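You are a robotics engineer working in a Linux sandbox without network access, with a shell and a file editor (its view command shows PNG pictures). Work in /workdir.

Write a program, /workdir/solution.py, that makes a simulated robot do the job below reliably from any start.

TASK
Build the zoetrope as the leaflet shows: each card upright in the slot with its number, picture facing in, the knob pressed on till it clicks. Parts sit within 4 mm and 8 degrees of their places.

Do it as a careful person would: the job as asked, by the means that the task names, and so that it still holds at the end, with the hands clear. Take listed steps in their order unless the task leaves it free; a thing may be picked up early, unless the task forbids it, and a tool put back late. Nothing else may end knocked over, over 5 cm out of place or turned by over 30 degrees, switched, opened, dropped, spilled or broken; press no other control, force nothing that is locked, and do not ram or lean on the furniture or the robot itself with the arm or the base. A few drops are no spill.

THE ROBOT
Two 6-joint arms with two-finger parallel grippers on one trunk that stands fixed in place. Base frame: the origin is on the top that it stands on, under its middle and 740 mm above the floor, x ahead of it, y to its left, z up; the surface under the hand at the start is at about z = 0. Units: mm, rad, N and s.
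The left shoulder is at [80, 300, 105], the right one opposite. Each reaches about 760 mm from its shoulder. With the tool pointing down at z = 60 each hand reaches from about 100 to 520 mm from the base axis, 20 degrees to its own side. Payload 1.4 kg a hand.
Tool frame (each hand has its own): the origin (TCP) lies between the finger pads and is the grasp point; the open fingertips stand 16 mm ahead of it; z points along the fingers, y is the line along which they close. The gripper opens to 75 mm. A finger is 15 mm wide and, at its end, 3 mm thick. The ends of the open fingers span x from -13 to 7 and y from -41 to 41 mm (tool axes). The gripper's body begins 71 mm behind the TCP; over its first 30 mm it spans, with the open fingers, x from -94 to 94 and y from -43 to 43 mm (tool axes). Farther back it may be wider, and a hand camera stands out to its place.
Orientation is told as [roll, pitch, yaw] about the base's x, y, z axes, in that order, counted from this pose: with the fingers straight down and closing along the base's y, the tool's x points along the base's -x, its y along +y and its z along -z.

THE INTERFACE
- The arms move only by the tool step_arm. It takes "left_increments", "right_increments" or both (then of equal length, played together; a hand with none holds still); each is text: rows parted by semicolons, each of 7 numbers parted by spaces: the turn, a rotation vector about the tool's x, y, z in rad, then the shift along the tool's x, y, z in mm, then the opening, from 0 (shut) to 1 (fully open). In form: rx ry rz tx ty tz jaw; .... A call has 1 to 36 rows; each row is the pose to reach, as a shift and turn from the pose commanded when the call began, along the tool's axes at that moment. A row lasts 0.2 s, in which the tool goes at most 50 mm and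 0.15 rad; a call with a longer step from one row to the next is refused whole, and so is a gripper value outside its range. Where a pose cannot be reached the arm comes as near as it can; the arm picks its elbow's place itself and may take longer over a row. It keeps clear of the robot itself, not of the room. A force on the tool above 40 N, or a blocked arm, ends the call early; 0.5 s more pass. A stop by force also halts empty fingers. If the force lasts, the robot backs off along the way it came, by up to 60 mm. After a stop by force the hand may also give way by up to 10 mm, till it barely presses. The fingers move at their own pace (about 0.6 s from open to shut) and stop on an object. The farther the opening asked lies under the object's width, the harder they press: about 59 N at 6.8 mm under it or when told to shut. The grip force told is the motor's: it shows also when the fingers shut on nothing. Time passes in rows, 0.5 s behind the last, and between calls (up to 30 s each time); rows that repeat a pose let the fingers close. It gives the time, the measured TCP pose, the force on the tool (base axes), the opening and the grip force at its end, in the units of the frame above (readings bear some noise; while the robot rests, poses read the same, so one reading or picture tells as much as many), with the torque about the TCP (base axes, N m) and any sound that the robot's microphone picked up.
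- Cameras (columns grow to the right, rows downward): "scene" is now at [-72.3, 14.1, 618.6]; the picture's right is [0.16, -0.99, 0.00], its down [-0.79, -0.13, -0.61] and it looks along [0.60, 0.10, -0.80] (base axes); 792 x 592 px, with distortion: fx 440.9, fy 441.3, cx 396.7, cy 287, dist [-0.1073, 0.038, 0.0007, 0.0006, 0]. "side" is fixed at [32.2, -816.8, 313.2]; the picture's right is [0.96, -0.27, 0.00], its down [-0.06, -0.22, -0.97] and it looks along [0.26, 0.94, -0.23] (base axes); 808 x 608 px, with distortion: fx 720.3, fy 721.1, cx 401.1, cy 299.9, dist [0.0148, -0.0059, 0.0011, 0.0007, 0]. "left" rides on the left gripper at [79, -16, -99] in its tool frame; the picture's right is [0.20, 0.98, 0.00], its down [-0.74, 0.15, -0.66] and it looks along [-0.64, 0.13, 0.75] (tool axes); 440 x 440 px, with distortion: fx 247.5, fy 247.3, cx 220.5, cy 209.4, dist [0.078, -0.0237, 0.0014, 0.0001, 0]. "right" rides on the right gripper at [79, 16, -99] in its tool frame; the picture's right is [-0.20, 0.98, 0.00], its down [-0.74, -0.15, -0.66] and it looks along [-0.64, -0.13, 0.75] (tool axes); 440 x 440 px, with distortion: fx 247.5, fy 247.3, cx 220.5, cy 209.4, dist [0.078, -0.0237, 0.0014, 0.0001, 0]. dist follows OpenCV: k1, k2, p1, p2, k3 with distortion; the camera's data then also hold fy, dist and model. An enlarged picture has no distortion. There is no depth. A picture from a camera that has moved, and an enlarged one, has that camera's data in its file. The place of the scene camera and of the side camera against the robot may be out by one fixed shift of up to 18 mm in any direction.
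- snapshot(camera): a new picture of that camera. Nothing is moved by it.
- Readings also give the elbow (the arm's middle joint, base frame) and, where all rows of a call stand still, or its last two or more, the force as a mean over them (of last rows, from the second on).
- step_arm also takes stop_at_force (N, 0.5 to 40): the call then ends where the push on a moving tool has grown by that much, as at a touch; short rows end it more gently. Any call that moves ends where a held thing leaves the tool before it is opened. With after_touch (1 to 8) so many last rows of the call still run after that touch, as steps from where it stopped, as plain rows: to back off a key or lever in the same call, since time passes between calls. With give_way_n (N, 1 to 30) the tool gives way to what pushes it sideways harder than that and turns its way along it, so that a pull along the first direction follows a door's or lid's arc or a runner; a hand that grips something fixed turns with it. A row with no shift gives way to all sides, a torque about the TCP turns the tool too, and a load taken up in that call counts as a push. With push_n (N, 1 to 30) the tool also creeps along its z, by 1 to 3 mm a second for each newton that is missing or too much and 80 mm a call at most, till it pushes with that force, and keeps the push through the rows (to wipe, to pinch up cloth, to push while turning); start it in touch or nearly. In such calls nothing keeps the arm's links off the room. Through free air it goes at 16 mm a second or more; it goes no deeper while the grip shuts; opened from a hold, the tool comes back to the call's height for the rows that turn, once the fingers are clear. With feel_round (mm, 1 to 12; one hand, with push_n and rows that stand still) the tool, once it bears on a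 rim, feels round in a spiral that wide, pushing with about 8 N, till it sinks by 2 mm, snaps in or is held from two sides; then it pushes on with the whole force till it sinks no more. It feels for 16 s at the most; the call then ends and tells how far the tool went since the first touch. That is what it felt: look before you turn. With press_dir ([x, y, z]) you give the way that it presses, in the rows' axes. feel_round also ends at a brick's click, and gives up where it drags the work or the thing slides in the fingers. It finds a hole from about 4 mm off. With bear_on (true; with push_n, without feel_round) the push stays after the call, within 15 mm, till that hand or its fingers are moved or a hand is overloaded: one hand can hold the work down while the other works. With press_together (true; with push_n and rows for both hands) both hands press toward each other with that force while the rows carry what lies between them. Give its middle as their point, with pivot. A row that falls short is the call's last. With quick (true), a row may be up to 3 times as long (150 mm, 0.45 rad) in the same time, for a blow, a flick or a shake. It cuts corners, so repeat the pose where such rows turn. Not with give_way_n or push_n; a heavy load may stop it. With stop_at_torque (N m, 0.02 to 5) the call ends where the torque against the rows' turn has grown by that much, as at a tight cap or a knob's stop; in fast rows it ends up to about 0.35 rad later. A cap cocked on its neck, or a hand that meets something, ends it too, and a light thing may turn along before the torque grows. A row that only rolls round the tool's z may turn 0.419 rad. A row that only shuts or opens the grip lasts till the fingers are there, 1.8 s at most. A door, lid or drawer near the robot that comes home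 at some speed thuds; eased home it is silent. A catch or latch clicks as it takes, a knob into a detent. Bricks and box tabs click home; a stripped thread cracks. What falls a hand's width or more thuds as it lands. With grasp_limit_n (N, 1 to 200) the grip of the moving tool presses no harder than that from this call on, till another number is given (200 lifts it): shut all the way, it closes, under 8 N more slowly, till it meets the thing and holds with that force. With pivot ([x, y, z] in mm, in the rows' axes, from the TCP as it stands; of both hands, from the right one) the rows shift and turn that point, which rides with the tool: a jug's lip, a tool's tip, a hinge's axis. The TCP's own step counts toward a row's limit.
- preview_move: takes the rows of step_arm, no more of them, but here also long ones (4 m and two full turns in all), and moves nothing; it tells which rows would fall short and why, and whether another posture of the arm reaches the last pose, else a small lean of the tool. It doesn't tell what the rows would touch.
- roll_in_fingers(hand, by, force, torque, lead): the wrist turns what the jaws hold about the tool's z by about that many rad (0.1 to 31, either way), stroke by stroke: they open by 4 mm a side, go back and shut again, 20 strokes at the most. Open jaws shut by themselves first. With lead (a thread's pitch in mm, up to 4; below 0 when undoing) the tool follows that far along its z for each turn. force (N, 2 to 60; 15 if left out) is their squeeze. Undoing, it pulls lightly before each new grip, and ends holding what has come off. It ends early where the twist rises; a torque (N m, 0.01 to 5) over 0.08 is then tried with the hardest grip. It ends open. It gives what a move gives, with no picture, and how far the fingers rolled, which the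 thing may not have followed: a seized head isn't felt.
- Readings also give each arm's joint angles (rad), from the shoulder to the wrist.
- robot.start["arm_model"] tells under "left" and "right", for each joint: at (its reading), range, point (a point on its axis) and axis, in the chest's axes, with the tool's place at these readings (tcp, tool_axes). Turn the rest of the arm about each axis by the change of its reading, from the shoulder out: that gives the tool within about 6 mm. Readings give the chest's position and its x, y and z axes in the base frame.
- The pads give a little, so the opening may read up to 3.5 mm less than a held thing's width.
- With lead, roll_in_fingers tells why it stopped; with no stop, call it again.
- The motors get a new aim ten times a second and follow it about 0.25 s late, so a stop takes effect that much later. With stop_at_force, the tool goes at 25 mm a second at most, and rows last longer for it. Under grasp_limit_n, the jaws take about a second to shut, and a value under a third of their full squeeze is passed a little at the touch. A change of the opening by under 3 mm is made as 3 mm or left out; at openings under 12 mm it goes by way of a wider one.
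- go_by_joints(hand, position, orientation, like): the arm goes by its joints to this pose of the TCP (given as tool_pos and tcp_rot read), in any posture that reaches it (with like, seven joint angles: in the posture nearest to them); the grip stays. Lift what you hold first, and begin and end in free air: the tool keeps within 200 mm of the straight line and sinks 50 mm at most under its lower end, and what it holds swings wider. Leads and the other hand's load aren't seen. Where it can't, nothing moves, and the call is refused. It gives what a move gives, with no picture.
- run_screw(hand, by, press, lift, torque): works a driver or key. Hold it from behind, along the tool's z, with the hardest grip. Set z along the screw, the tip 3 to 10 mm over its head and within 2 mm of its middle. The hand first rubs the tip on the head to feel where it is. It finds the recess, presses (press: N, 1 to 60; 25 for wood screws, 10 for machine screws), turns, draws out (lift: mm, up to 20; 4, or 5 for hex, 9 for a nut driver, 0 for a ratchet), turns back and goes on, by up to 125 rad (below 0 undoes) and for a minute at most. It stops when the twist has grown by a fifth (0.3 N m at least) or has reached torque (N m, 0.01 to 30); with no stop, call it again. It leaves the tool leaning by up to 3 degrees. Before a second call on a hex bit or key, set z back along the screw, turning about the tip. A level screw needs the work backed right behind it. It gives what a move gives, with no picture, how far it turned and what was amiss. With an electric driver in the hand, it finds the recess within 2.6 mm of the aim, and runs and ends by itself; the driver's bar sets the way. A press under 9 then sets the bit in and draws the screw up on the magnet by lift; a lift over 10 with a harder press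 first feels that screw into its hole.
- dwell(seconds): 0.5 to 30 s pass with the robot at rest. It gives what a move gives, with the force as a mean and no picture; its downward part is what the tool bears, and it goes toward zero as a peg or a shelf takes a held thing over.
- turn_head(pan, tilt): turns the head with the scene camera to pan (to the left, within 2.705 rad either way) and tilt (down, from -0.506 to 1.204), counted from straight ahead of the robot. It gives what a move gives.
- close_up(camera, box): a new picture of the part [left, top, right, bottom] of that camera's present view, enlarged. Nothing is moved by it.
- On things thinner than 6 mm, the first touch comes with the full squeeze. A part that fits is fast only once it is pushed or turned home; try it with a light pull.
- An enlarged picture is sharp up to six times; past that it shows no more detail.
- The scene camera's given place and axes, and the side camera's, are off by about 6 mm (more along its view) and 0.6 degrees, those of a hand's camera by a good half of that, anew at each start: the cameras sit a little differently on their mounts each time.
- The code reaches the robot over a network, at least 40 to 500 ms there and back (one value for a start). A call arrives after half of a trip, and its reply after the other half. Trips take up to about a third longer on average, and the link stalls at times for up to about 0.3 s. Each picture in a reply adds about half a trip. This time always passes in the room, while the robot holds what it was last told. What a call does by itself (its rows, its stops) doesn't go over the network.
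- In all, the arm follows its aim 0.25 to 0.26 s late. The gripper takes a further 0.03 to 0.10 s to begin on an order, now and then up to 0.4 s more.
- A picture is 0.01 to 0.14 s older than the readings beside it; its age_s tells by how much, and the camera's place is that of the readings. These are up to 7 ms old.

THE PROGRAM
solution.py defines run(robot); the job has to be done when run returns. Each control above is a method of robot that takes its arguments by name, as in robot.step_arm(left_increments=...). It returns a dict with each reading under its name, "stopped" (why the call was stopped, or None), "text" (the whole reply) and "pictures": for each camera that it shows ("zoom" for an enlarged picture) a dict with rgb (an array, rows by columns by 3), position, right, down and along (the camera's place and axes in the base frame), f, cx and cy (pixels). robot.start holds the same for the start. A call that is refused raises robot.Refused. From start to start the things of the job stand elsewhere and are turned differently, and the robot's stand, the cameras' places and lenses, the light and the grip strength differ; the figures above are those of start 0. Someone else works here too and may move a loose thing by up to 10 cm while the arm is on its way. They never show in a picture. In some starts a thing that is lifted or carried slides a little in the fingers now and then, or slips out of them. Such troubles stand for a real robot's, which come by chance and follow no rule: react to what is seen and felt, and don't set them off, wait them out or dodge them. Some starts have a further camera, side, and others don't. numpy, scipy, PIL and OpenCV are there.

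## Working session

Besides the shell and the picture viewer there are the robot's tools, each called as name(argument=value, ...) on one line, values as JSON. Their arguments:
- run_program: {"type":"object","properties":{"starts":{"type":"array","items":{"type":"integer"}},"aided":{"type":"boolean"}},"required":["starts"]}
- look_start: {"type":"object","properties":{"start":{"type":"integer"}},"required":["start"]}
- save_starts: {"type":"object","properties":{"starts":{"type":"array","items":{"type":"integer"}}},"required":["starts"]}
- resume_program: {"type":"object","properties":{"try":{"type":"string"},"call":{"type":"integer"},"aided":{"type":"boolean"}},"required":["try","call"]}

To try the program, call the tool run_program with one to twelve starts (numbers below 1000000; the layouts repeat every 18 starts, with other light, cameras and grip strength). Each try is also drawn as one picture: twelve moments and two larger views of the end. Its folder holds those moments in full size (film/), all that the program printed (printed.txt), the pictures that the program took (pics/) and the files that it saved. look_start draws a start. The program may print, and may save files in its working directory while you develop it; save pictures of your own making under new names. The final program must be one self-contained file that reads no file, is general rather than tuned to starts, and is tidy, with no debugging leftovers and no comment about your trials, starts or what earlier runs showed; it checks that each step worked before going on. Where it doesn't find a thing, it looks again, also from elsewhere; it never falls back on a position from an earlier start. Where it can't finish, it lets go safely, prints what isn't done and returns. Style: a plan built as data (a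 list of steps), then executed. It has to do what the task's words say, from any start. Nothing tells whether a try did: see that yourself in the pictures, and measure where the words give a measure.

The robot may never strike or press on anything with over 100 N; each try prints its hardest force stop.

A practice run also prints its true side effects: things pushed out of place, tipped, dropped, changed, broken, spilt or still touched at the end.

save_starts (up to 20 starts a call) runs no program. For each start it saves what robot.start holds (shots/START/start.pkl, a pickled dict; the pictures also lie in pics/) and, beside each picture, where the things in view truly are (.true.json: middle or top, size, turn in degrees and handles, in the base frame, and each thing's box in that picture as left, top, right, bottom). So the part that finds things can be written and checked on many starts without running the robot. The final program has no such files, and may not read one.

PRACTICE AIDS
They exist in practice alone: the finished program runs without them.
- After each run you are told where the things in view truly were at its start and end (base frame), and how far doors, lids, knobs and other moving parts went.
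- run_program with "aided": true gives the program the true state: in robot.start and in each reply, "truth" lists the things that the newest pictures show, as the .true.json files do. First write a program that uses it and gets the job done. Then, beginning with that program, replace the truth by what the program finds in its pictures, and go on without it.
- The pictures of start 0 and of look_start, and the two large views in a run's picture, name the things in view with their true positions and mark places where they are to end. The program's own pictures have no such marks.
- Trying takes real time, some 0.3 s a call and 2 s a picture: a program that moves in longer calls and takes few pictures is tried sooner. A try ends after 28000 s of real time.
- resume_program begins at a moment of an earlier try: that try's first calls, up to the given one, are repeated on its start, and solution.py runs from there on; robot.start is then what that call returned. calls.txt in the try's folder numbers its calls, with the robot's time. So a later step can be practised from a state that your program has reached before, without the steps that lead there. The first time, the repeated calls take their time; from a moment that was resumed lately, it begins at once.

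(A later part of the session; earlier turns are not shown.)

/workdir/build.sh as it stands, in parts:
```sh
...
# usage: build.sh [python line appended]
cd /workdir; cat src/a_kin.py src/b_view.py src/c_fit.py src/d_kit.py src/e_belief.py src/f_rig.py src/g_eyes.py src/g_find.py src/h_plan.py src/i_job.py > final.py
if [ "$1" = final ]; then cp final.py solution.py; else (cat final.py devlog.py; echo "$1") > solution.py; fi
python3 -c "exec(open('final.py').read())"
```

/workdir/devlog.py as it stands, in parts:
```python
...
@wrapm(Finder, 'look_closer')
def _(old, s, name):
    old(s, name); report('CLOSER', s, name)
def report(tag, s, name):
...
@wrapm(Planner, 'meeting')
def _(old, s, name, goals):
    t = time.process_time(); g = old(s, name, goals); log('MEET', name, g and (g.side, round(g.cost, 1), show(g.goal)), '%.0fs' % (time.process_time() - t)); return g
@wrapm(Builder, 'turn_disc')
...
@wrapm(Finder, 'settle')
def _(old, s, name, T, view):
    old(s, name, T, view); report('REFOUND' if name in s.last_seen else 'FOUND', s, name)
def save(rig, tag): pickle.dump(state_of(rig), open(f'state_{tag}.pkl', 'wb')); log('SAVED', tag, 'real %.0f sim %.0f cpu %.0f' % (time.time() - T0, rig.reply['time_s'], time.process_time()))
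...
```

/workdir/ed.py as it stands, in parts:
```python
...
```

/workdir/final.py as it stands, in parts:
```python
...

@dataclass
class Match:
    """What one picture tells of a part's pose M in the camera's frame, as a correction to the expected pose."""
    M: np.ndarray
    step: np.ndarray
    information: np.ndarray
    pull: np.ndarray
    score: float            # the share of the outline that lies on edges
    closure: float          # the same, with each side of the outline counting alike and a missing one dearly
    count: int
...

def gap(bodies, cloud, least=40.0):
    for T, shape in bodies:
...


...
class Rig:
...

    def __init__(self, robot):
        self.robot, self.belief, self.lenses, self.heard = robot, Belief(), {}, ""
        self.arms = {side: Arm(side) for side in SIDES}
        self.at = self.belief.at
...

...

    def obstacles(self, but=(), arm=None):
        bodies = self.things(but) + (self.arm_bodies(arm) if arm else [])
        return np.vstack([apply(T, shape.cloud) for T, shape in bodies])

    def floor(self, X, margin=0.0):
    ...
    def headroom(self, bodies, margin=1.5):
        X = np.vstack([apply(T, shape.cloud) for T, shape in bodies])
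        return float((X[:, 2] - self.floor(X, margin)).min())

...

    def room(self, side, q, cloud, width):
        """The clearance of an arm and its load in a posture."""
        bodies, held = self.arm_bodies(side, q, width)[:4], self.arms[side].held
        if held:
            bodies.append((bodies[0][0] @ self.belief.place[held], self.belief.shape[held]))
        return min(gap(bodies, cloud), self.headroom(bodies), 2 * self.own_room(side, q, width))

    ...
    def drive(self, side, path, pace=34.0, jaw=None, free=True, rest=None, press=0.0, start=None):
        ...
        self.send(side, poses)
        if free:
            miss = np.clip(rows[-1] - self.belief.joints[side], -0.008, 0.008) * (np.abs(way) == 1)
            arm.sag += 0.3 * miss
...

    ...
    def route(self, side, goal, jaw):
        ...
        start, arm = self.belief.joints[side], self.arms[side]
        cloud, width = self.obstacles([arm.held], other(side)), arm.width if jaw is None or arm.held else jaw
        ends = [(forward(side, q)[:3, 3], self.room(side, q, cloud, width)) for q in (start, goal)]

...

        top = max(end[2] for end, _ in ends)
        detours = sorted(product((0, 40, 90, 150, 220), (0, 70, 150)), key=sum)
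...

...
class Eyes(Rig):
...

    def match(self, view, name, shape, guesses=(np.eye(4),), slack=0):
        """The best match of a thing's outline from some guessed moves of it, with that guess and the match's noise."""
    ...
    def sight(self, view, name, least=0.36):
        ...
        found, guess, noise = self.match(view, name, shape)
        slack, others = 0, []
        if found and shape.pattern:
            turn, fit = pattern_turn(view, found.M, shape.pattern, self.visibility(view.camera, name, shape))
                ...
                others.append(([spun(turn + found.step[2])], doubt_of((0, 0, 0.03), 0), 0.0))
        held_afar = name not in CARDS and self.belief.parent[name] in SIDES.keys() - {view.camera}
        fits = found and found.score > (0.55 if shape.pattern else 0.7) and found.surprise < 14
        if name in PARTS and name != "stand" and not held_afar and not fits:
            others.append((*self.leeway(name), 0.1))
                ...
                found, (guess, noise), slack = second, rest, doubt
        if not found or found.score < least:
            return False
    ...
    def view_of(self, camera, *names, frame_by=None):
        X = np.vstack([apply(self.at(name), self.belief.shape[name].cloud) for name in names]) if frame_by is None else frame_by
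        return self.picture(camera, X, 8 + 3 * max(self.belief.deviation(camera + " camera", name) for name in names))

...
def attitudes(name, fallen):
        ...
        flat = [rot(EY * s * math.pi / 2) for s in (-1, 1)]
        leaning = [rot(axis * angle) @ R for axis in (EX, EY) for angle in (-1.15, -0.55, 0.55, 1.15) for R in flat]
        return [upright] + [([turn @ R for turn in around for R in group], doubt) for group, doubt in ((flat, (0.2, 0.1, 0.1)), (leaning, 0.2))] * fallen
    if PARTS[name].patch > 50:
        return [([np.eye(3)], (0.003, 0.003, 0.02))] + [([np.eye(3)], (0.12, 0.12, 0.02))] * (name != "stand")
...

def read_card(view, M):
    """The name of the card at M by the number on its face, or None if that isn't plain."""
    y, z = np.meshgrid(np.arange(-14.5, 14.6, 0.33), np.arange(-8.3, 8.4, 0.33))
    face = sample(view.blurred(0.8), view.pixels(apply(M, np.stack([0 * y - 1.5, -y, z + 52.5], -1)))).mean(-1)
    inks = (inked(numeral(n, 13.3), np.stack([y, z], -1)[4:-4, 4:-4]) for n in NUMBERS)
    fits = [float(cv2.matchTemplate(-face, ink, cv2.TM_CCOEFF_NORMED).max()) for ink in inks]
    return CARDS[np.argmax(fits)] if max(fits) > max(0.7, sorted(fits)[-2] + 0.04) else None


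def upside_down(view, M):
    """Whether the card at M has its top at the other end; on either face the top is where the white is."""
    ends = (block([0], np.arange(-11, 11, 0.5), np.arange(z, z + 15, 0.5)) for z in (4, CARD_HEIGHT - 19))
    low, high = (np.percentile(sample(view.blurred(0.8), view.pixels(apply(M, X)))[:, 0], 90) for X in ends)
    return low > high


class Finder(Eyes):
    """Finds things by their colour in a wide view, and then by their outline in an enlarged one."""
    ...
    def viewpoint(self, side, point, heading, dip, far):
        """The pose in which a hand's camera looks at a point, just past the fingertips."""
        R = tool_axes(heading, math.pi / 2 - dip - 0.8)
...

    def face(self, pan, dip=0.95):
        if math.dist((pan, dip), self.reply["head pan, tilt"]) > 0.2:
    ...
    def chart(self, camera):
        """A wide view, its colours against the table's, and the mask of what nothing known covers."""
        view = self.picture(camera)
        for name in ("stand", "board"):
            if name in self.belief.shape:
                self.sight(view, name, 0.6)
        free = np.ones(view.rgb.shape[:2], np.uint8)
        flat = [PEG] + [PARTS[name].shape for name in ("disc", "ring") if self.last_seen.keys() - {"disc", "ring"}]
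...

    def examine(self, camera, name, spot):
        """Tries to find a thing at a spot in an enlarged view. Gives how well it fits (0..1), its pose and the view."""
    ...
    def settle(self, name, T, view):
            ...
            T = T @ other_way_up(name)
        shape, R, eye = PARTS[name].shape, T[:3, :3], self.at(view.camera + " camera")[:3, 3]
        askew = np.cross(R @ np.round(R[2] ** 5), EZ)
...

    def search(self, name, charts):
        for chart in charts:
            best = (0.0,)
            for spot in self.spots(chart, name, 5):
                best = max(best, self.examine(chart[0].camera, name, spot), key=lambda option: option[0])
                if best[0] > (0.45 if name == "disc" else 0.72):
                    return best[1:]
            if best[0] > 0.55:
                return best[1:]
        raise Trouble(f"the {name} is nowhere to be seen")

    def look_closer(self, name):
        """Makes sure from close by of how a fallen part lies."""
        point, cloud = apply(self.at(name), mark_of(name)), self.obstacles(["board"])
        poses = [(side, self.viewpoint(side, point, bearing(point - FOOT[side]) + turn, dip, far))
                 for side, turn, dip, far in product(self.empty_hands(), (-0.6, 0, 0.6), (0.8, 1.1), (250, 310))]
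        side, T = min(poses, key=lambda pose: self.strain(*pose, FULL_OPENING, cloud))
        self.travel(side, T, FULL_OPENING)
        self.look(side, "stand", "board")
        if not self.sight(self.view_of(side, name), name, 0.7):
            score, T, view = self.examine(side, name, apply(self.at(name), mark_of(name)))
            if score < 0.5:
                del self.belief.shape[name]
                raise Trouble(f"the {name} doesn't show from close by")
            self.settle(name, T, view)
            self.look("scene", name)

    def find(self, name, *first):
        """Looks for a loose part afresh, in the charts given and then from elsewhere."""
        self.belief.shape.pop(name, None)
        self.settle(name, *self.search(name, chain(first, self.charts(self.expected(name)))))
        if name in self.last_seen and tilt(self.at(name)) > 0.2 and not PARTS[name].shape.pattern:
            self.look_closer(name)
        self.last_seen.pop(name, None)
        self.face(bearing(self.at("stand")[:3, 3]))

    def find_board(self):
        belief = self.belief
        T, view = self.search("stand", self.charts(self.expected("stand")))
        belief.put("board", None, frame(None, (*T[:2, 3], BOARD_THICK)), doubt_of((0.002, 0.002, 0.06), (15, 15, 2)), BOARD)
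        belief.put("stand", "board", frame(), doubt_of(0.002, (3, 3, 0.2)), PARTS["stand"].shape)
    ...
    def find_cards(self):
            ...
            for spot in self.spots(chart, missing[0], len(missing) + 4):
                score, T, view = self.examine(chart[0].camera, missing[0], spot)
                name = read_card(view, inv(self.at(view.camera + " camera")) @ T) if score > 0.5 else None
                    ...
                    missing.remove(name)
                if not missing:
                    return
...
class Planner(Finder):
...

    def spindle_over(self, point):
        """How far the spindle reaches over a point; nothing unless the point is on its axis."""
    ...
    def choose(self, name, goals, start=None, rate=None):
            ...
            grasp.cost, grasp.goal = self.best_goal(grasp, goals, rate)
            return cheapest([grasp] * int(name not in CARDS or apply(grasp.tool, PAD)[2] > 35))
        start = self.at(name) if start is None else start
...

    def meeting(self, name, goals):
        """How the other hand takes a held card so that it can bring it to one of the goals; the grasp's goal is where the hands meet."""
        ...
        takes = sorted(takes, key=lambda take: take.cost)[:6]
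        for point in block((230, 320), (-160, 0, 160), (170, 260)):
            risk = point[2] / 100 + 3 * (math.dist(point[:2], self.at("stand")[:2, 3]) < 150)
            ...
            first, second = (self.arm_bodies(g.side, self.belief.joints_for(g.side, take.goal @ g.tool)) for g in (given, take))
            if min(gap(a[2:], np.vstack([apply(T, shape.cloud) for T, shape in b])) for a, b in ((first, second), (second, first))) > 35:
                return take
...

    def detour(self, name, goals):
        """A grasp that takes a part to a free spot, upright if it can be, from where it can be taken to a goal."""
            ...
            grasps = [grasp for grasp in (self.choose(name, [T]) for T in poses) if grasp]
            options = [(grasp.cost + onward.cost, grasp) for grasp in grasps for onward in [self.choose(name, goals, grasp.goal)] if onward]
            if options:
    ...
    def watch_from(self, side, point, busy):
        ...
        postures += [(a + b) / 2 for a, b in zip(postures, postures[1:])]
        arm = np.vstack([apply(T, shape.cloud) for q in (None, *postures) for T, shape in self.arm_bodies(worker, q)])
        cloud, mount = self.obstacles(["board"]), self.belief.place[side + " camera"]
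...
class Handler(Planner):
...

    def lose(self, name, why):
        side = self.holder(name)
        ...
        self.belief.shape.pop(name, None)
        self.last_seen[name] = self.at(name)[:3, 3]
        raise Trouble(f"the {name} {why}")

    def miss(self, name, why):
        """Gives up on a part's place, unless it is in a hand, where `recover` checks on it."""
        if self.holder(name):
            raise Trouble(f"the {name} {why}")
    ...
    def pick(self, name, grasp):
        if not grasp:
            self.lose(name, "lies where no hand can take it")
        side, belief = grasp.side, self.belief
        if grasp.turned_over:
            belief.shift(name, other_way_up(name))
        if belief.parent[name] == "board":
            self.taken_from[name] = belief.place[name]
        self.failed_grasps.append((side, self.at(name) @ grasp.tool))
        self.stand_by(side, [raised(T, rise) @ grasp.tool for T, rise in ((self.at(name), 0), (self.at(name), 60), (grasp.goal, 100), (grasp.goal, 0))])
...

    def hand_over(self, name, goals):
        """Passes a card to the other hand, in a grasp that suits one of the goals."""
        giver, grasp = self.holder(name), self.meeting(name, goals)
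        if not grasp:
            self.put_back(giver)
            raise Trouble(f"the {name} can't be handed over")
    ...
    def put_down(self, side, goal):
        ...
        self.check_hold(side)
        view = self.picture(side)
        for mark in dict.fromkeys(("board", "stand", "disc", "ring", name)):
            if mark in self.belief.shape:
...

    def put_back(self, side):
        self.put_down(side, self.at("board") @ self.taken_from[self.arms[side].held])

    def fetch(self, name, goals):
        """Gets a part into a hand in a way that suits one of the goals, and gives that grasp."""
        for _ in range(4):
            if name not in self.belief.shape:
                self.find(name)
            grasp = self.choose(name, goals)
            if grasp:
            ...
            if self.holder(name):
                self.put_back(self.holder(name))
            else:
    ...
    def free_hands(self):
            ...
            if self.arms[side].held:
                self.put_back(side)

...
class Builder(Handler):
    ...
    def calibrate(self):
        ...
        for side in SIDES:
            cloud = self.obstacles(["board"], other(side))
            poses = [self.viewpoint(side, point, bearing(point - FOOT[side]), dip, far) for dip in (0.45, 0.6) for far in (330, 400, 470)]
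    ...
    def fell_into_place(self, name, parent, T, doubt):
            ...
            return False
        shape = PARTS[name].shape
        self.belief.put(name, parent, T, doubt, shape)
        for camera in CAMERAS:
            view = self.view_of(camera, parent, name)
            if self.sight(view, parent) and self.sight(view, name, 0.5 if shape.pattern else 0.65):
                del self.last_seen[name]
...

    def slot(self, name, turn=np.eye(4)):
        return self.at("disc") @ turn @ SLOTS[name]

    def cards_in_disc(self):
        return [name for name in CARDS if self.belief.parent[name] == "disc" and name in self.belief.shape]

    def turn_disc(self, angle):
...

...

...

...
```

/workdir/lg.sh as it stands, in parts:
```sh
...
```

```bash
cd /workdir && python3 -c "
from ed import *
sub('d_kit', '((-1, (WHITE, SLATE, WHITE))', '((-1, (ANY, SLATE, WHITE))')" && ./build.sh "" && (python3 t50.py 016_start24 1 & python3 t50.py 017_start3 1 > /tmp/b.txt; wait; cat /tmp/b.txt); python3 ov2.py 017_start3 300 4 264:r:2 272:r:2 281:r:2 293:r:2
```

```text
-1 -0.6 scene 3 mean [ 0.66  0.73  0.74 64.   72.    0.18] min [0.6  0.7  0.68] maxd 0.41 530
-0.6 -0.25 scene 10 mean [ 0.7   0.91  0.9  62.1  63.8   0.04] min [0.56 0.84 0.84] maxd 0.19 513
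-0.25 0.25 hand  133 mean [ 0.7   0.73  0.73 53.08 53.08  0.  ] min [0.4  0.37 0.37] maxd 0.0 446
-0.25 0.25 scene 11 mean [ 0.66  0.76  0.76 53.   53.    0.  ] min [0.42 0.55 0.55] maxd 0.0 195
0.25 0.6 scene 26 mean [ 0.69  0.78  0.78 59.27 62.23  0.57] min [0.11 0.12 0.17] maxd 5.06 443
0.6 1 hand  27 mean [ 0.41  0.47  0.46 72.   78.07  0.5 ] min [0.08 0.09 0.04] maxd 4.81 259
-1 -0.6 hand  25 mean [  0.6    0.74   0.74  98.96 102.68   0.03] min [0.38 0.56 0.56] maxd 0.29 297
-1 -0.6 scene 3 mean [  0.94   0.94   0.94 134.67 159.     0.17] min [0.93 0.92 0.93] maxd 0.28 369
-0.6 -0.25 hand  1 mean [  0.83   0.85   0.83 142.   166.     0.23] min [0.83 0.85 0.83] maxd 0.23 338
-0.6 -0.25 scene 6 mean [ 0.93  0.94  0.94 89.5  93.5   0.09] min [0.89 0.88 0.88] maxd 0.54 299
-0.25 0.25 hand  20 mean [  0.71   0.74   0.74 116.6  116.6    0.  ] min [0.02 0.01 0.01] maxd 0.0 427
-0.25 0.25 scene 4 mean [ 0.91  0.93  0.93 82.   82.    0.  ] min [0.87 0.88 0.88] maxd 0.0 502
0.25 0.6 scene 3 mean [ 0.7   0.86  0.88 67.67 90.67  0.22] min [0.61 0.75 0.81] maxd 0.29 428
0.6 1 hand  2 mean [  0.39   0.93   0.92  70.5  103.5    0.24] min [0.24 0.91 0.88] maxd 0.39 517
264:r:2 264 [-0.1 -0.1  0.2] r[ 0.1 -0.2 -0.2]
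272:r:2 272 [ 0.  -0.8  0.8] r[-0.  -0.2 -0.2]
281:r:2 281 [-0.7  1.6 -0.7] r[ 0.6 -1.  -0.6]
293:r:2 293 [-0.4  1.2  3.8] r[0.2 0.1 0.1]
```

View /workdir/v/m.png

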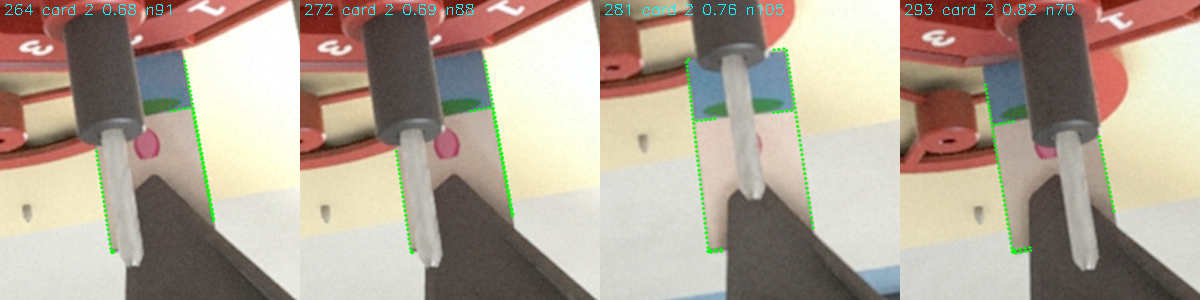

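```bash
cd /workdir && cat > e3.py <<'EOF'
from ed import *
# --- rig
sub('f_rig', '''        if free:
            miss''', '''        if free and self.reply[side + "_ft_force"][2] < 6:
            miss''')
sub('f_rig', '''    def room(self, side, q, cloud, width):
        """The clearance of an arm and its load in a posture."""
''', '''    def room(self, side, q, cloud, width, shy_of=np.zeros((0, 3))):
        """The clearance of an arm and its load in a posture; it keeps twice as far from the points that it is shy of."""
''')
sub('f_rig', '''        return min(gap(bodies, cloud), self.headroom(bodies), 2 * self.own_room(side, q, width))''',
 '''        return min(gap(bodies, cloud), gap(bodies, shy_of, 80) / 2, self.headroom(bodies), 2 * self.own_room(side, q, width))''')
sub('f_rig', '''    def obstacles(self, but=(), arm=None):
        bodies = self.things(but) + (self.arm_bodies(arm) if arm else [])
        return np.vstack([apply(T, shape.cloud) for T, shape in bodies])
''', '''    def obstacles(self, but=()):
        return points_of(self.things(but))
''')
sub('f_rig', '''        X = np.vstack([apply(T, shape.cloud) for T, shape in bodies])
        return float((X''', '''        X = points_of(bodies)
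        return float((X''')
sub('f_rig', '''def gap(bodies, cloud''', '''def points_of(bodies):
    return np.vstack([apply(T, shape.cloud) for T, shape in bodies])


def gap(bodies, cloud''')
between('f_rig', '''        cloud, width = self.obstacles([arm.held], other(side))''', '''        top = max(''', '''        about = (self.obstacles([arm.held]), arm.width if jaw is None or arm.held else jaw, points_of(self.arm_bodies(other(side))))
        ends = [(forward(side, q)[:3, 3], self.room(side, q, *about)) for q in (start, goal)]

        def clear(q, margin):
            p = forward(side, q)[:3, 3]
            return self.room(side, q, *about) > min(margin, *(room - 3 + margin * math.dist(p, end) / 200 for end, room in ends))

''')
sub('i_job', 'cloud = self.obstacles(["board"], other(side))', 'cloud = points_of(self.things(["board"]) + self.arm_bodies(other(side)))')
# --- eyes
sub('g_eyes', '''    def match(self, view, name, shape, guesses''', '''    def facing(self, camera, name):
        """How squarely a camera sees a card's front or back, 0 to 1."""
        return abs(unit(self.belief.between(name, camera + " camera")[0][:3, 3] - PARTS[name].shape.middle)[0])

    def match(self, view, name, shape, guesses''')
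sub('g_eyes', '''        held_afar = name not in CARDS and self.belief.parent[name] in SIDES.keys() - {view.camera}
''', '''        telling = self.facing(view.camera, name) > 0.2 if name in CARDS else self.belief.parent[name] not in SIDES.keys() - {view.camera}
''')
sub('g_eyes', 'and not held_afar and not fits', 'and telling and not fits')
sub('g_eyes', '''        X = np.vstack([apply(self.at(name), self.belief.shape[name].cloud) for name in names]) if frame_by is None else frame_by
''', '''        X = points_of((self.at(name), self.belief.shape[name]) for name in names) if frame_by is None else frame_by
''')
open('src/g_eyes.py', 'a').write('''
    def take_bearings(self, camera):
        """A wide view, in which the camera has checked its own place by known things."""
        view = self.picture(camera)
        marks = [name for name in ("ring", "disc", *CARDS) if camera in SIDES and name in self.belief.shape and not self.holder(name)]
        for name in ["stand", "board"] + [name for name in marks if self.in_view(view, name) > 0.6][:4]:
            if name in self.belief.shape:
                self.sight(view, name, 0.6)
        return view
''')
between('i_job', '''    def facing(self, view, name):''', '''    def see_cards''', '')
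sub('i_job', '''sorted((view for view in views if self.facing(view, name) >= least_facing), key=lambda view: -self.facing(view, name))''',
 '''sorted((view for view in views if facing[view] >= least_facing), key=facing.get, reverse=True)''')
sub('i_job', '''            useful = sorted(''', '''            facing = {view: self.facing(view.camera, name) for view in views}
            useful = sorted(''')
# --- find
between('g_find', 'def read_card(view, M):', 'class Finder', '''def read_card(view, M):
    """The name of the card whose outline is at M, by its number (None if that isn't plain), and its pose with top and front put right."""
    readings = [(0.7, None, M)]
    for pose in (M @ flip @ spun(turn) for flip in (frame(), other_way_up(CARDS[0])) for turn in (0, math.pi)):
        s = 1 if inv(pose)[0, 3] > 0 else -1
        y, z = np.meshgrid(np.arange(-14.5, 14.6, 0.33), np.arange(-9.3 - s, 9.4 + s, 0.33))
        X = np.stack([0 * y + 1.5 * s, s * y, z + card_number(1, s)[1]], -1)
        face = sample(view.blurred(0.8), view.pixels(apply(pose, X))).mean(-1)
        inks = (inked(card_number(n, s)[0], np.stack([y, z], -1)[4:-4, 4:-4]) for n in NUMBERS)
        fits = [float(cv2.matchTemplate(s * face, ink, cv2.TM_CCOEFF_NORMED).max()) for ink in inks]
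        if max(fits) > sorted(fits)[-2] + 0.04:
            readings.append((max(fits), CARDS[np.argmax(fits)], pose))
    return max(readings, key=lambda reading: reading[0])[1:]


''')
sub('g_find', '''        return [upright] + [([turn @ R for turn in around for R in group], doubt) for group, doubt in ((flat, (0.2, 0.1, 0.1)), (leaning, 0.2))] * fallen
''', '''        down = [([turn @ R for turn in around[:6] for R in group], doubt) for group, doubt in ((flat, (0.2, 0.1, 0.1)), (leaning, 0.2))]
        return [upright] + down * fallen
''')
sub('g_find', '''for angle in (-1.15, -0.55, 0.55, 1.15) for R''', '''for angle in (-1.05, -0.5, 0.5, 1.05, math.pi / 2) for R''')
between('g_find', '''        """The pose in which a hand's camera looks at a point, just past''', '''    def face(''', '''        """The pose in which a hand's camera looks at a point through the gap between the fingers."""
        R = tool_axes(heading, math.pi / 2 - dip - 0.8)
        sight = unit((-math.sin(0.8), 0.115 * SIDES[side], math.cos(0.8)))
        return frame(R, point - R @ (far * sight + self.belief.place[side + " camera"][:3, 3]))

''')
sub('g_find', '''        view = self.picture(camera)
        for name in ("stand", "board"):
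            if name in self.belief.shape:
                self.sight(view, name, 0.6)
''', '''        view = self.take_bearings(camera)
''')
between('g_find', '''    def examine(self, camera''', '''        shape, R, eye = PARTS[name].shape''', '''    def examine(self, camera, spot, *names):
        """Tries to find a thing (or one of some cards) at a spot in an enlarged view."""
        name, belief, eye = names[0], self.belief, self.at(camera + " camera")
        part, fallen, shape = PARTS[name], name in self.last_seen, ANY_CARD if name in CARDS else PARTS[name].shape
        view = self.picture(camera, apply(self.lay(name, np.eye(3), spot, eye[:3, 3]), shape.cloud), 35 + 25 * fallen)
        best, visible = Find(), self.visibility(camera, name, shape)
        for group, turn in attitudes(name, fallen):
            poses = [self.lay(name, R, spot, eye[:3, 3]) for R in group]
            belief.put("trial", camera + " camera", inv(eye) @ poses[0])
            doubt = doubt_of(turn, (4 + part.patch / 12 + 6 * (name in CARDS and fallen),) * 2 + (3 if len(group) < 4 else 6,))
            found, label, fit = self.match(view, "trial", shape, [inv(poses[0]) @ T for T in poses], doubt)[0], name, 1.0
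            for _ in range(2 if shape.pattern else 0):
                if found:
                    angle, fit = pattern_turn(view, found.M, shape.pattern, visible)
                    belief.put("trial", camera + " camera", found.M @ spun(angle))
                    found = self.match(view, "trial", shape, slack=doubt_of(turn, 2))[0]
            if found and name in CARDS:
                label, found.M = read_card(view, found.M)
            if found and label in names and fit > 0.5 and found.count > 40 and min(found.merit, found.closure) > best.score + 0.05:
                best = Find(min(found.merit, found.closure), label, eye @ found.M, view)
            if best.score > 0.8 and not shape.pattern:
                break
        return best

    def settle(self, find):
        """Enters a thing that was found into the belief."""
        name, T, view = find.name, find.pose, find.view
''')
sub('g_find', '''class Finder(Eyes):''', '''@dataclass
class Find:
    score: float = 0.0
    name: str = None
    pose: np.ndarray = None
    view: View = None


class Finder(Eyes):''')
between('g_find', '''    def search(self, name, charts):''', '''        belief.put("board", None''', '''    def search(self, name, charts):
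        for chart in charts:
            best = Find()
            for spot in self.spots(chart, name, 5):
                best = max(best, self.examine(chart[0].camera, spot, name), key=lambda find: find.score)
                if best.score > (0.45 if name in ("disc", *CARDS) else 0.72):
                    return best
            if best.score > 0.55:
                return best
        raise Trouble(f"the {name} is nowhere to be seen")

    def look_closer(self, name):
        """Makes sure from close by of how a fallen part lies."""
        shape, pose, things = PARTS[name].shape, self.at(name), self.things((name, "board"))
        point, cloud = apply(pose, shape.middle), self.obstacles(["board"])

        def cost(side, T):
            eye = apply(T, self.belief.place[side + " camera"][:3, 3])
            hidden = [solid.hides(apply(inv(F) @ pose, shape.cloud), apply(inv(F), eye), 1.0) for F, body in things for solid in body.solids]
            facing = abs(unit(eye - point) @ pose[:3, 0]) if name in CARDS else 0.0
            return self.strain(side, T, FULL_OPENING, cloud) + 8 * np.any(hidden, 0).mean() - 6 * min(facing, 0.6)

        poses = [(side, self.viewpoint(side, point, bearing(point - FOOT[side]) + turn, dip, far))
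                 for side, turn, dip, far in product(self.empty_hands(), (-1.2, -0.6, 0, 0.6, 1.2), (0.7, 1.0, 1.3), (250, 310))]
        side, T = min(poses, key=lambda pose: cost(*pose))
        self.travel(side, T, FULL_OPENING)
        del self.belief.shape[name]
        self.take_bearings(side)
        find = self.examine(side, apply(self.at(name), mark_of(name)), name)
        self.belief.shape[name] = shape
        if not self.sight(find.view or self.view_of(side, name), name, max(0.6, find.score - 0.08)) and find.score > 0.5:
            self.settle(find)
            self.look("scene", name)

    def find(self, name, *first):
        """Looks for a loose part afresh, in the charts given and then from elsewhere."""
        self.belief.shape.pop(name, None)
        self.settle(self.search(name, chain(first, self.charts(self.expected(name)))))
        if name in self.last_seen and tilt(self.at(name)) > 0.2 and not PARTS[name].shape.pattern:
            with suppress(Trouble):
                self.look_closer(name)
        self.last_seen.pop(name, None)
        self.face(bearing(self.at("stand")[:3, 3]))

    def find_board(self):
        find, belief = self.search("stand", self.charts(self.expected("stand"))), self.belief
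        T, view = find.pose, find.view
''')
between('g_find', '''                score, T, view = self.examine(chart[0].camera, missing[0], spot)''', '''                if not missing:''', '''                find = self.examine(chart[0].camera, spot, *missing)
                if find.score > 0.5:
                    self.settle(find)
                    self.belief.put("holder of " + find.name, "board", self.belief.place[find.name], shape=HOLDER)
                    missing.remove(find.name)
''')
# --- plan
sub('h_plan', '''            return cheapest([grasp] * int(name not in CARDS or apply(grasp.tool, PAD)[2] > 35))''', '''            return cheapest([grasp])''')
between('h_plan', '''    def meeting(self, name, goals):''', '''        for point in block((230''', '''    def turnings(self, name):
        """For each way that the disc may be turned: a card's slot (as a list of goals), the card's pose, and the rater of grasps."""
        now, cases = self.belief.place["disc"], []
        for turn in ROUND:
            self.belief.place["disc"] = now @ turn
            cases.append(([self.slot(name)], self.at(name), self.rater([name])))
        self.belief.place["disc"] = now
        return cases

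    def meeting(self, name):
        """How the other hand takes a held card so that it can bring it to its slot; the grasp's goal is where the hands meet."""
        giver, rate, turnings = self.holder(name), self.rater([name]), self.turnings(name)
        given, taker = Grasp(name, giver, inv(self.belief.place[name]), by_edges=self.arms[giver].width > 20), other(giver)
        fingers, takes, options = points_of((given.tool, shape) for shape in (hand_shape(given.opening), self.arms[giver].camera)), [], []
        for turn, lean in product(ROUND[6::12], LEANS[:11]):
            take = Grasp(name, taker, turn @ grip_frame(PARTS[name].grip, lean))
            apart = gap([(take.tool, hand_shape(take.opening)), (take.tool, self.arms[taker].camera)], fingers)
            if apart > 8:
                takes.append(replace(take, cost=min(self.best_goal(take, goals, onward)[0] for goals, _, onward in turnings) + 30 / apart))
        takes = sorted(takes, key=lambda take: take.cost)[:6]
''')
sub('h_plan', '''gap(a[2:], np.vstack([apply(T, shape.cloud) for T, shape in b])) for a, b in ((first, second), (second, first))) > 35''', '''gap(first[2:], points_of(second)), gap(second[2:], points_of(first))) > 35''')
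sub('h_plan', '''np.vstack([apply(T, shape.cloud) for q in (None, *postures) for T, shape in self.arm_bodies(worker, q)])''', '''points_of(body for q in (None, *postures) for body in self.arm_bodies(worker, q))''')
sub('h_plan', '''    def spindle_over(self, point):''', '''    def slot(self, name):
        return self.at("disc") @ SLOTS[name]

    def spindle_over(self, point):''')
between('h_plan', '''    def detour(self, name, goals):''', '''            options = [(grasp.cost + onward.cost''', '''    def lying_at(self, name, spot, R=np.eye(3)):
        """The poses of a part that lies at a spot in an attitude, turned any way."""
        return [self.lay(name, turn[:3, :3] @ R, spot, spot + 1000 * EZ) for turn in ROUND]

    def detour(self, name, goals):
        """A grasp that takes a part to a free spot, upright if it can be, from where it can be taken to a goal."""
        spots = self.free_spots(name)
        for spot in spots:
            grasp = self.choose(name, self.lying_at(name, spot))
            if grasp and self.choose(name, goals, grasp.goal):
                return grasp
        for spot in spots:
            grasps = filter(None, (self.choose(name, [T]) for T in self.lying_at(name, spot, self.at(name)[:3, :3])[::2]))
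''')
# --- job
between('i_job', '''    def __init__(self, robot):
        super().__init__(robot)
        self.taken_from = {}''', '''    def lose(''', '')
sub('i_job', '''            self.lose(name, "lies where no hand can take it")
        side, belief = grasp.side, self.belief
        if grasp.turned_over:
            belief.shift(name, other_way_up(name))
        if belief.parent[name] == "board":
            self.taken_from[name] = belief.place[name]
''', '''            self.last_seen[name] = self.at(name)[:3, 3]
            raise Trouble(f"the {name} lies where no hand can take it")
        side = grasp.side
        if grasp.turned_over:
            self.belief.shift(name, other_way_up(name))
''')
sub('i_job', '''    def hand_over(self, name, goals):
        """Passes a card to the other hand, in a grasp that suits one of the goals."""
        giver, grasp = self.holder(name), self.meeting(name, goals)
        if not grasp:
            self.put_back(giver)''', '''    def hand_over(self, name):
        """Passes a card to the other hand, which takes it by its top."""
        giver, grasp = self.holder(name), self.meeting(name)
        if not grasp:
            self.set_aside(giver)''')
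between('i_job', '''        view = self.picture(side)
        for mark in dict''', '''        self.look("scene", name)
        self.carry(side, raised(goal, 14)''', '''        self.sight(self.take_bearings(side), name, 0.5)
''')
between('i_job', '''    def put_back(self, side):''', '''    def fetch(self''', '''    def set_aside(self, side):
        """Puts a held part down on a free spot, in the way that it rests best."""
        name = self.arms[side].held
        hanging = DOWN @ self.belief.place[name][:3, :3]
        resting = [rot(EY * s * math.pi / 2) for s in (-1, 1)] if name in CARDS else [np.eye(3)]
        for R, spot in product((*resting, hanging), self.free_spots(name)):
            grasp = self.choose(name, self.lying_at(name, spot, R))
            if grasp:
                return self.put_down(side, grasp.goal)
        raise Trouble(f"there is no room to put the {name} down")

''')
sub('i_job', '''            if name not in self.belief.shape:
                self.find(name)
            grasp = self.choose''', '''            if name in self.last_seen:
                self.find(name)
            grasp = self.choose''')
sub('i_job', 'self.put_back(self.holder(name))', 'self.set_aside(self.holder(name))')
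sub('i_job', '                self.put_back(side)', '                self.set_aside(side)')
between('i_job', '''    def slot(self, name, turn''', '''    def turn_disc''', '''    def cards_in_disc(self):
        return [name for name in CARDS if self.belief.parent[name] == "disc" and name not in self.last_seen]

''')
between('i_job', '''    def bring_slot_round(self, name):''', '''        easy = costs <''', '''    def bring_slot_round(self, name):
        """Turns the disc, unless a card goes in easily as it stands, so that it and the next few do. False if no turn helps."""
        count, grasp = len(ROUND), self.choose(name, [self.slot(name)])
        if grasp and grasp.cost < 8:
            return True
        grasps = [self.choose(name, *case) for case in self.turnings(name)]
        costs = np.array([grasp.cost if grasp else math.inf for grasp in grasps])
''')
between('i_job', '''        if name not in self.belief.shape:
            self.find(name)
        if not self.bring_slot_round''', '''    def see_cards''', '''        if name in self.last_seen:
            self.find(name)
        held_low = self.holder(name) and apply(inv(self.belief.place[name]), PAD)[2] < 35
        if held_low or not self.bring_slot_round(name):
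            if not self.holder(name):
                self.pick(name, self.choose_low(name))
            self.hand_over(name)
            self.bring_slot_round(name)
        grasp = self.choose(name, [self.slot(name)])
        if not grasp:
            raise Trouble(f"the slot of the {name} is out of reach")
        if self.holder(name):
            self.stand_by(grasp.side, [raised(grasp.goal, rise) @ grasp.tool for rise in (100, 0)])
        else:
            self.pick(name, grasp)
        return grasp.side

''')
EOF
python3 e3.py && python3 - <<'EOF'
import sys; sys.path.insert(0, '/workdir')
from ed import *
sub('devlog.py', '''def _(old, s, name, goals):
    t = time.process_time(); g = old(s, name, goals)''', '''def _(old, s, name):
    t = time.process_time(); g = old(s, name)''')
sub('devlog.py', '''def _(old, s, name, T, view):
    old(s, name, T, view); report(''', '''def _(old, s, find):
    old(s, find); name = find.name; report(''')
EOF
./build.sh "" && python3 -m pyflakes final.py; ./lg.sh runs/017_start10 | tail -22 | cut -c1-140
```

```text
370 PICK card 3 left  cost 6.5 lean 35 at [446.7  18.2  10.4] q [-0.5  0.6  1.3  0.9 -0.6 -0.9] to [340.  293.1  51.7] [-0.1 -0.3  2.2  0.7 
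379 DROPPING card 3 17 31
380 TEXT heard: thud ['stopped', 'text', 'heard', 'pictures']
380 PRINT stand card 3 in its slot: the card 3 is not in the fingers
387 REFOUND card 3 [237.7 210.1  12.2] tilt 90 yaw -14 picture card [-1.3  0.1  0.2] 90 -174.0
390 CLOSER card 3 [238.4 210.2  11.9] tilt 90 yaw 12 picture card [-0.6  0.2 -0.1] 90 -174.0
390 PICK card 3 left edges cost 6.3 lean 90 at [241.2 179.3  11.9] q [-0.6 -0.   2.3  0.9 -0.1 -0.8] to [241.2 179.3  71.9] [-0.6 -0.1  2.1 
399 MEET card 3 None 1s
406 PRINT stand card 3 in its slot: the card 3 can't be handed over
410 PICK card 3 left edges cost 6.6 lean 90 at [240.9 179.9  11.2] q [-0.6 -0.   2.3  0.9 -0.  -0.8] to [240.9 179.9  71.2] [-0.6 -0.1  2.1 
418 MEET card 3 None 0s
425 PRINT stand card 3 in its slot: the card 3 can't be handed over
429 PRINT stand card 3 in its slot: the card 3 lies where no hand can take it
435 REFOUND card 3 [237.1 211.8  12.3] tilt 90 yaw -14 picture card [-0.9 -0.2  0.3] 90 -173.0
438 CLOSER card 3 [237.6 212.   11.9] tilt 90 yaw 23 picture card [-0.4 -0.  -0.1] 90 -173.0
438 PICK card 3 left edges cost 6.3 lean 90 at [240.5 181.1  11.9] q [-0.6 -0.   2.3  0.9 -0.  -0.8] to [240.5 181.1  71.9] [-0.6 -0.1  2.1 
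446 MEET card 3 None 0s
453 PRINT stand card 3 in its slot: the card 3 can't be handed over
454 SAVED 10 real 1231 sim 653 cpu 109
457 PICK card 4 left  cost 4.8 lean 30 at [ 253.6 -122.8   10.7] q [-1.1  0.5  1.5  0.7 -0.3 -0.4] to [375.  294.6  51.5] [ 0.1 -0.1  2.   0
481 SAVED 11 real 1309 sim 688 cpu 112
483 END
python3.13: No module named pyflakes
```

```bash
cd /workdir && cat > t51.py <<'EOF'
from off import *
s, v = load('017_start10', 399); name = 'card 3'
print(s.holder(name), show(inv(s.belief.place[name])), apply(inv(s.belief.place[name]), PAD))
giver = s.holder(name); t = time.time(); print(s.meeting(name), time.time() - t)
rate, turnings = s.rater([name]), s.turnings(name)
given, taker = Grasp(name, giver, inv(s.belief.place[name]), by_edges=s.arms[giver].width > 20), other(giver)
fingers = points_of((given.tool, shape) for shape in (hand_shape(given.opening), s.arms[giver].camera))
for turn, lean in product(ROUND[6::12], LEANS[:15]):
    take = Grasp(name, taker, turn @ grip_frame(PARTS[name].grip, lean))
    apart = gap([(take.tool, hand_shape(take.opening)), (take.tool, s.arms[taker].camera)], fingers)
    print(turn[1, 0], round(math.degrees(lean)), round(apart), round(min(s.best_goal(take, goals, onward)[0] for goals, _, onward in turnings), 1), end=' | ')
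EOF
python3 t51.py
```

```text
left [16.8 -0.9 17.7] r[  0.2 -89.9  -0.3] [ 5.3 -0.9 17.3]
None 0.5464227199554443
1.0 -30 24 inf | 1.0 -20 25 inf | 1.0 -10 25 inf | 1.0 0 22 inf | 1.0 10 20 inf | 1.0 15 22 inf | 1.0 20 24 inf | 1.0 25 25 inf | 1.0 30 26 inf | 1.0 35 28 inf | 1.0 40 28 inf | 1.0 45 28 3.0 | 1.0 55 26 2.2 | 1.0 60 25 2.2 | 1.0 65 24 2.2 | -1.0 -30 25 inf | -1.0 -20 26 inf | -1.0 -10 25 inf | -1.0 0 22 inf | -1.0 10 18 inf | -1.0 15 20 inf | -1.0 20 22 inf | -1.0 25 23 inf | -1.0 30 25 inf | -1.0 35 26 inf | -1.0 40 27 inf | -1.0 45 27 3.4 | -1.0 55 28 3.7 | -1.0 60 27 16.6 | -1.0 65 25 inf | 
```

```bash
cd /workdir && python3 -c "
from ed import *
sub('h_plan', 'product(ROUND[6::12], LEANS[:11])', 'product(ROUND[6::12], LEANS)')" && ./build.sh "" && cat > t51.py <<'EOF'
from off import *
for run, n, name in (('017_start10', 399, 'card 3'),):
    s, v = load(run, n); t = time.time(); g = s.meeting(name); print(g and (g.side, g.cost, show(g.goal), math.degrees(math.pi - tilt(g.tool))), time.time() - t)
    hanging = DOWN @ s.belief.place[name][:3, :3]
    for R, spot in product([rot(EY * k * math.pi / 2) for k in (-1, 1)] + [hanging], s.free_spots(name)):
        g = s.choose(name, s.lying_at(name, spot, R)); print(spot, g and (round(g.cost, 1), show(g.goal)))
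EOF
python3 t51.py; grep -n "can't be turned" runs/017*/log.txt | head -3; grep "see right disc\|see left disc" runs/017_start3/log.txt | awk '$6<0.42 {print $1,$3,$6}' | head -8
```

```text
('right', np.float64(12.319468605101939), '[ 245.6 -175.9  159.9] r[-49.  -77.1  39.1]', 65.0) 1.0826048851013184
[116.7  12.3   0. ] (np.float64(2.5), '[123.7   0.2   2.1] r[-46.7 -80.9 -46.7]')
[147.6 571.9   0. ] (np.float64(2.1), '[154.6 584.    2.1] r[ 46.7 -80.9  46.7]')
[266.8 529.5   0. ] (np.float64(2.2), '[276.7 539.4  12.1] r[ 35.2 -84.9  35.2]')
[118.6 112.3   0. ] (np.float64(2.1), '[128.5 102.4   2.1] r[-35.2 -84.9 -35.2]')
[116.7  12.3   0. ] None
[147.6 571.9   0. ] None
[266.8 529.5   0. ] None
[118.6 112.3   0. ] None
[116.7  12.3   0. ] (np.float64(2.5), '[123.6   0.2   2.3] r[-47.1 -80.9 -46.9]')
[147.6 571.9   0. ] (np.float64(2.1), '[154.6 583.9   2.3] r[ 46.5 -81.2  46.5]')
[266.8 529.5   0. ] (np.float64(2.2), '[276.7 539.4  12.3] r[ 34.9 -85.2  34.9]')
[118.6 112.3   0. ] (np.float64(2.1), '[128.5 102.4   2.3] r[-35.6 -84.9 -35.4]')
runs/017_start3/log.txt:273:132 PRINT stand card 1 in its slot: the disc can't be turned
75 right 0.40/0.39
78 right 0.41/0.42
86 right 0.41/0.42
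132 left 0.36/0.37
137 left 0.36/0.37
139 left 0.38/0.39
141 left 0.39/0.40
143 left 0.41/0.41
```

```bash
cd /workdir && Z=0.52 python3 ov2.py 017_start3 400 3 132:l:disc 75:r:disc 143:l:disc
```

```text
132:l:disc 132 [-0.1 -0.5  0.7] r[ 0.2 -0.1  0. ]
75:r:disc 75 [ 0.6  0.1 -0.4] r[ 0.2 -0.   0.1]
143:l:disc 143 [ 0.  -0.1 -0. ] r[ 0. -0. -0.]
```

View /workdir/v/m.png

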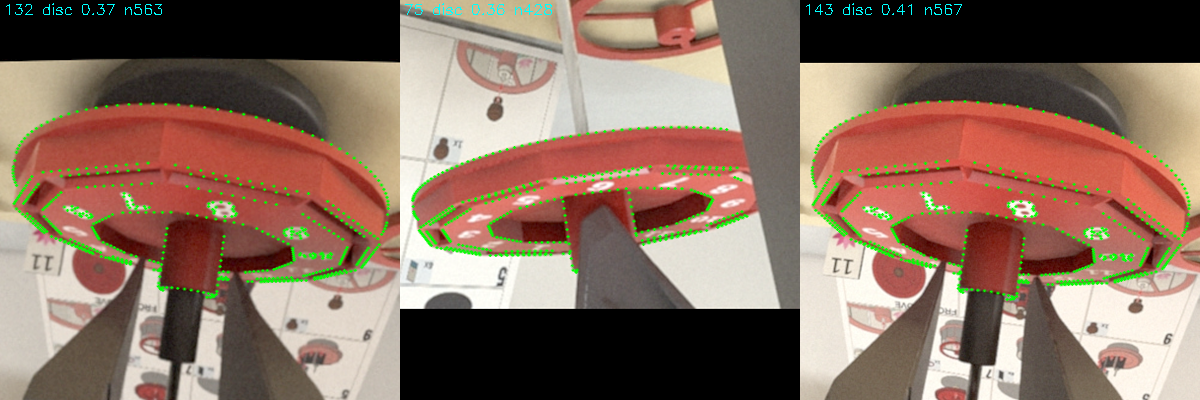

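```bash
cd /workdir && python3 - <<'EOF'
from ed import *
sub('b_view', 'grazing = 0.25 *', 'grazing = 0.2 *')
sub('g_eyes', '''        slack, others = 0, []
''', '''        slack, others, contrast = 0, [], 0.75 if shape.pattern else 1.0
''')
sub('g_eyes', 'found.score > (0.55 if shape.pattern else 0.7)', 'found.score > 0.7 * contrast')
sub('g_eyes', 'found.score < least:', 'found.score < least * contrast:')
sub('i_job', '''        shape = PARTS[name].shape
        self.belief.put(name, parent, T, doubt, shape)''', '''        self.belief.put(name, parent, T, doubt, PARTS[name].shape)''')
sub('i_job', '0.5 if shape.pattern else 0.65', '0.65')
EOF
./build.sh ""
```

```text
(no output)
```

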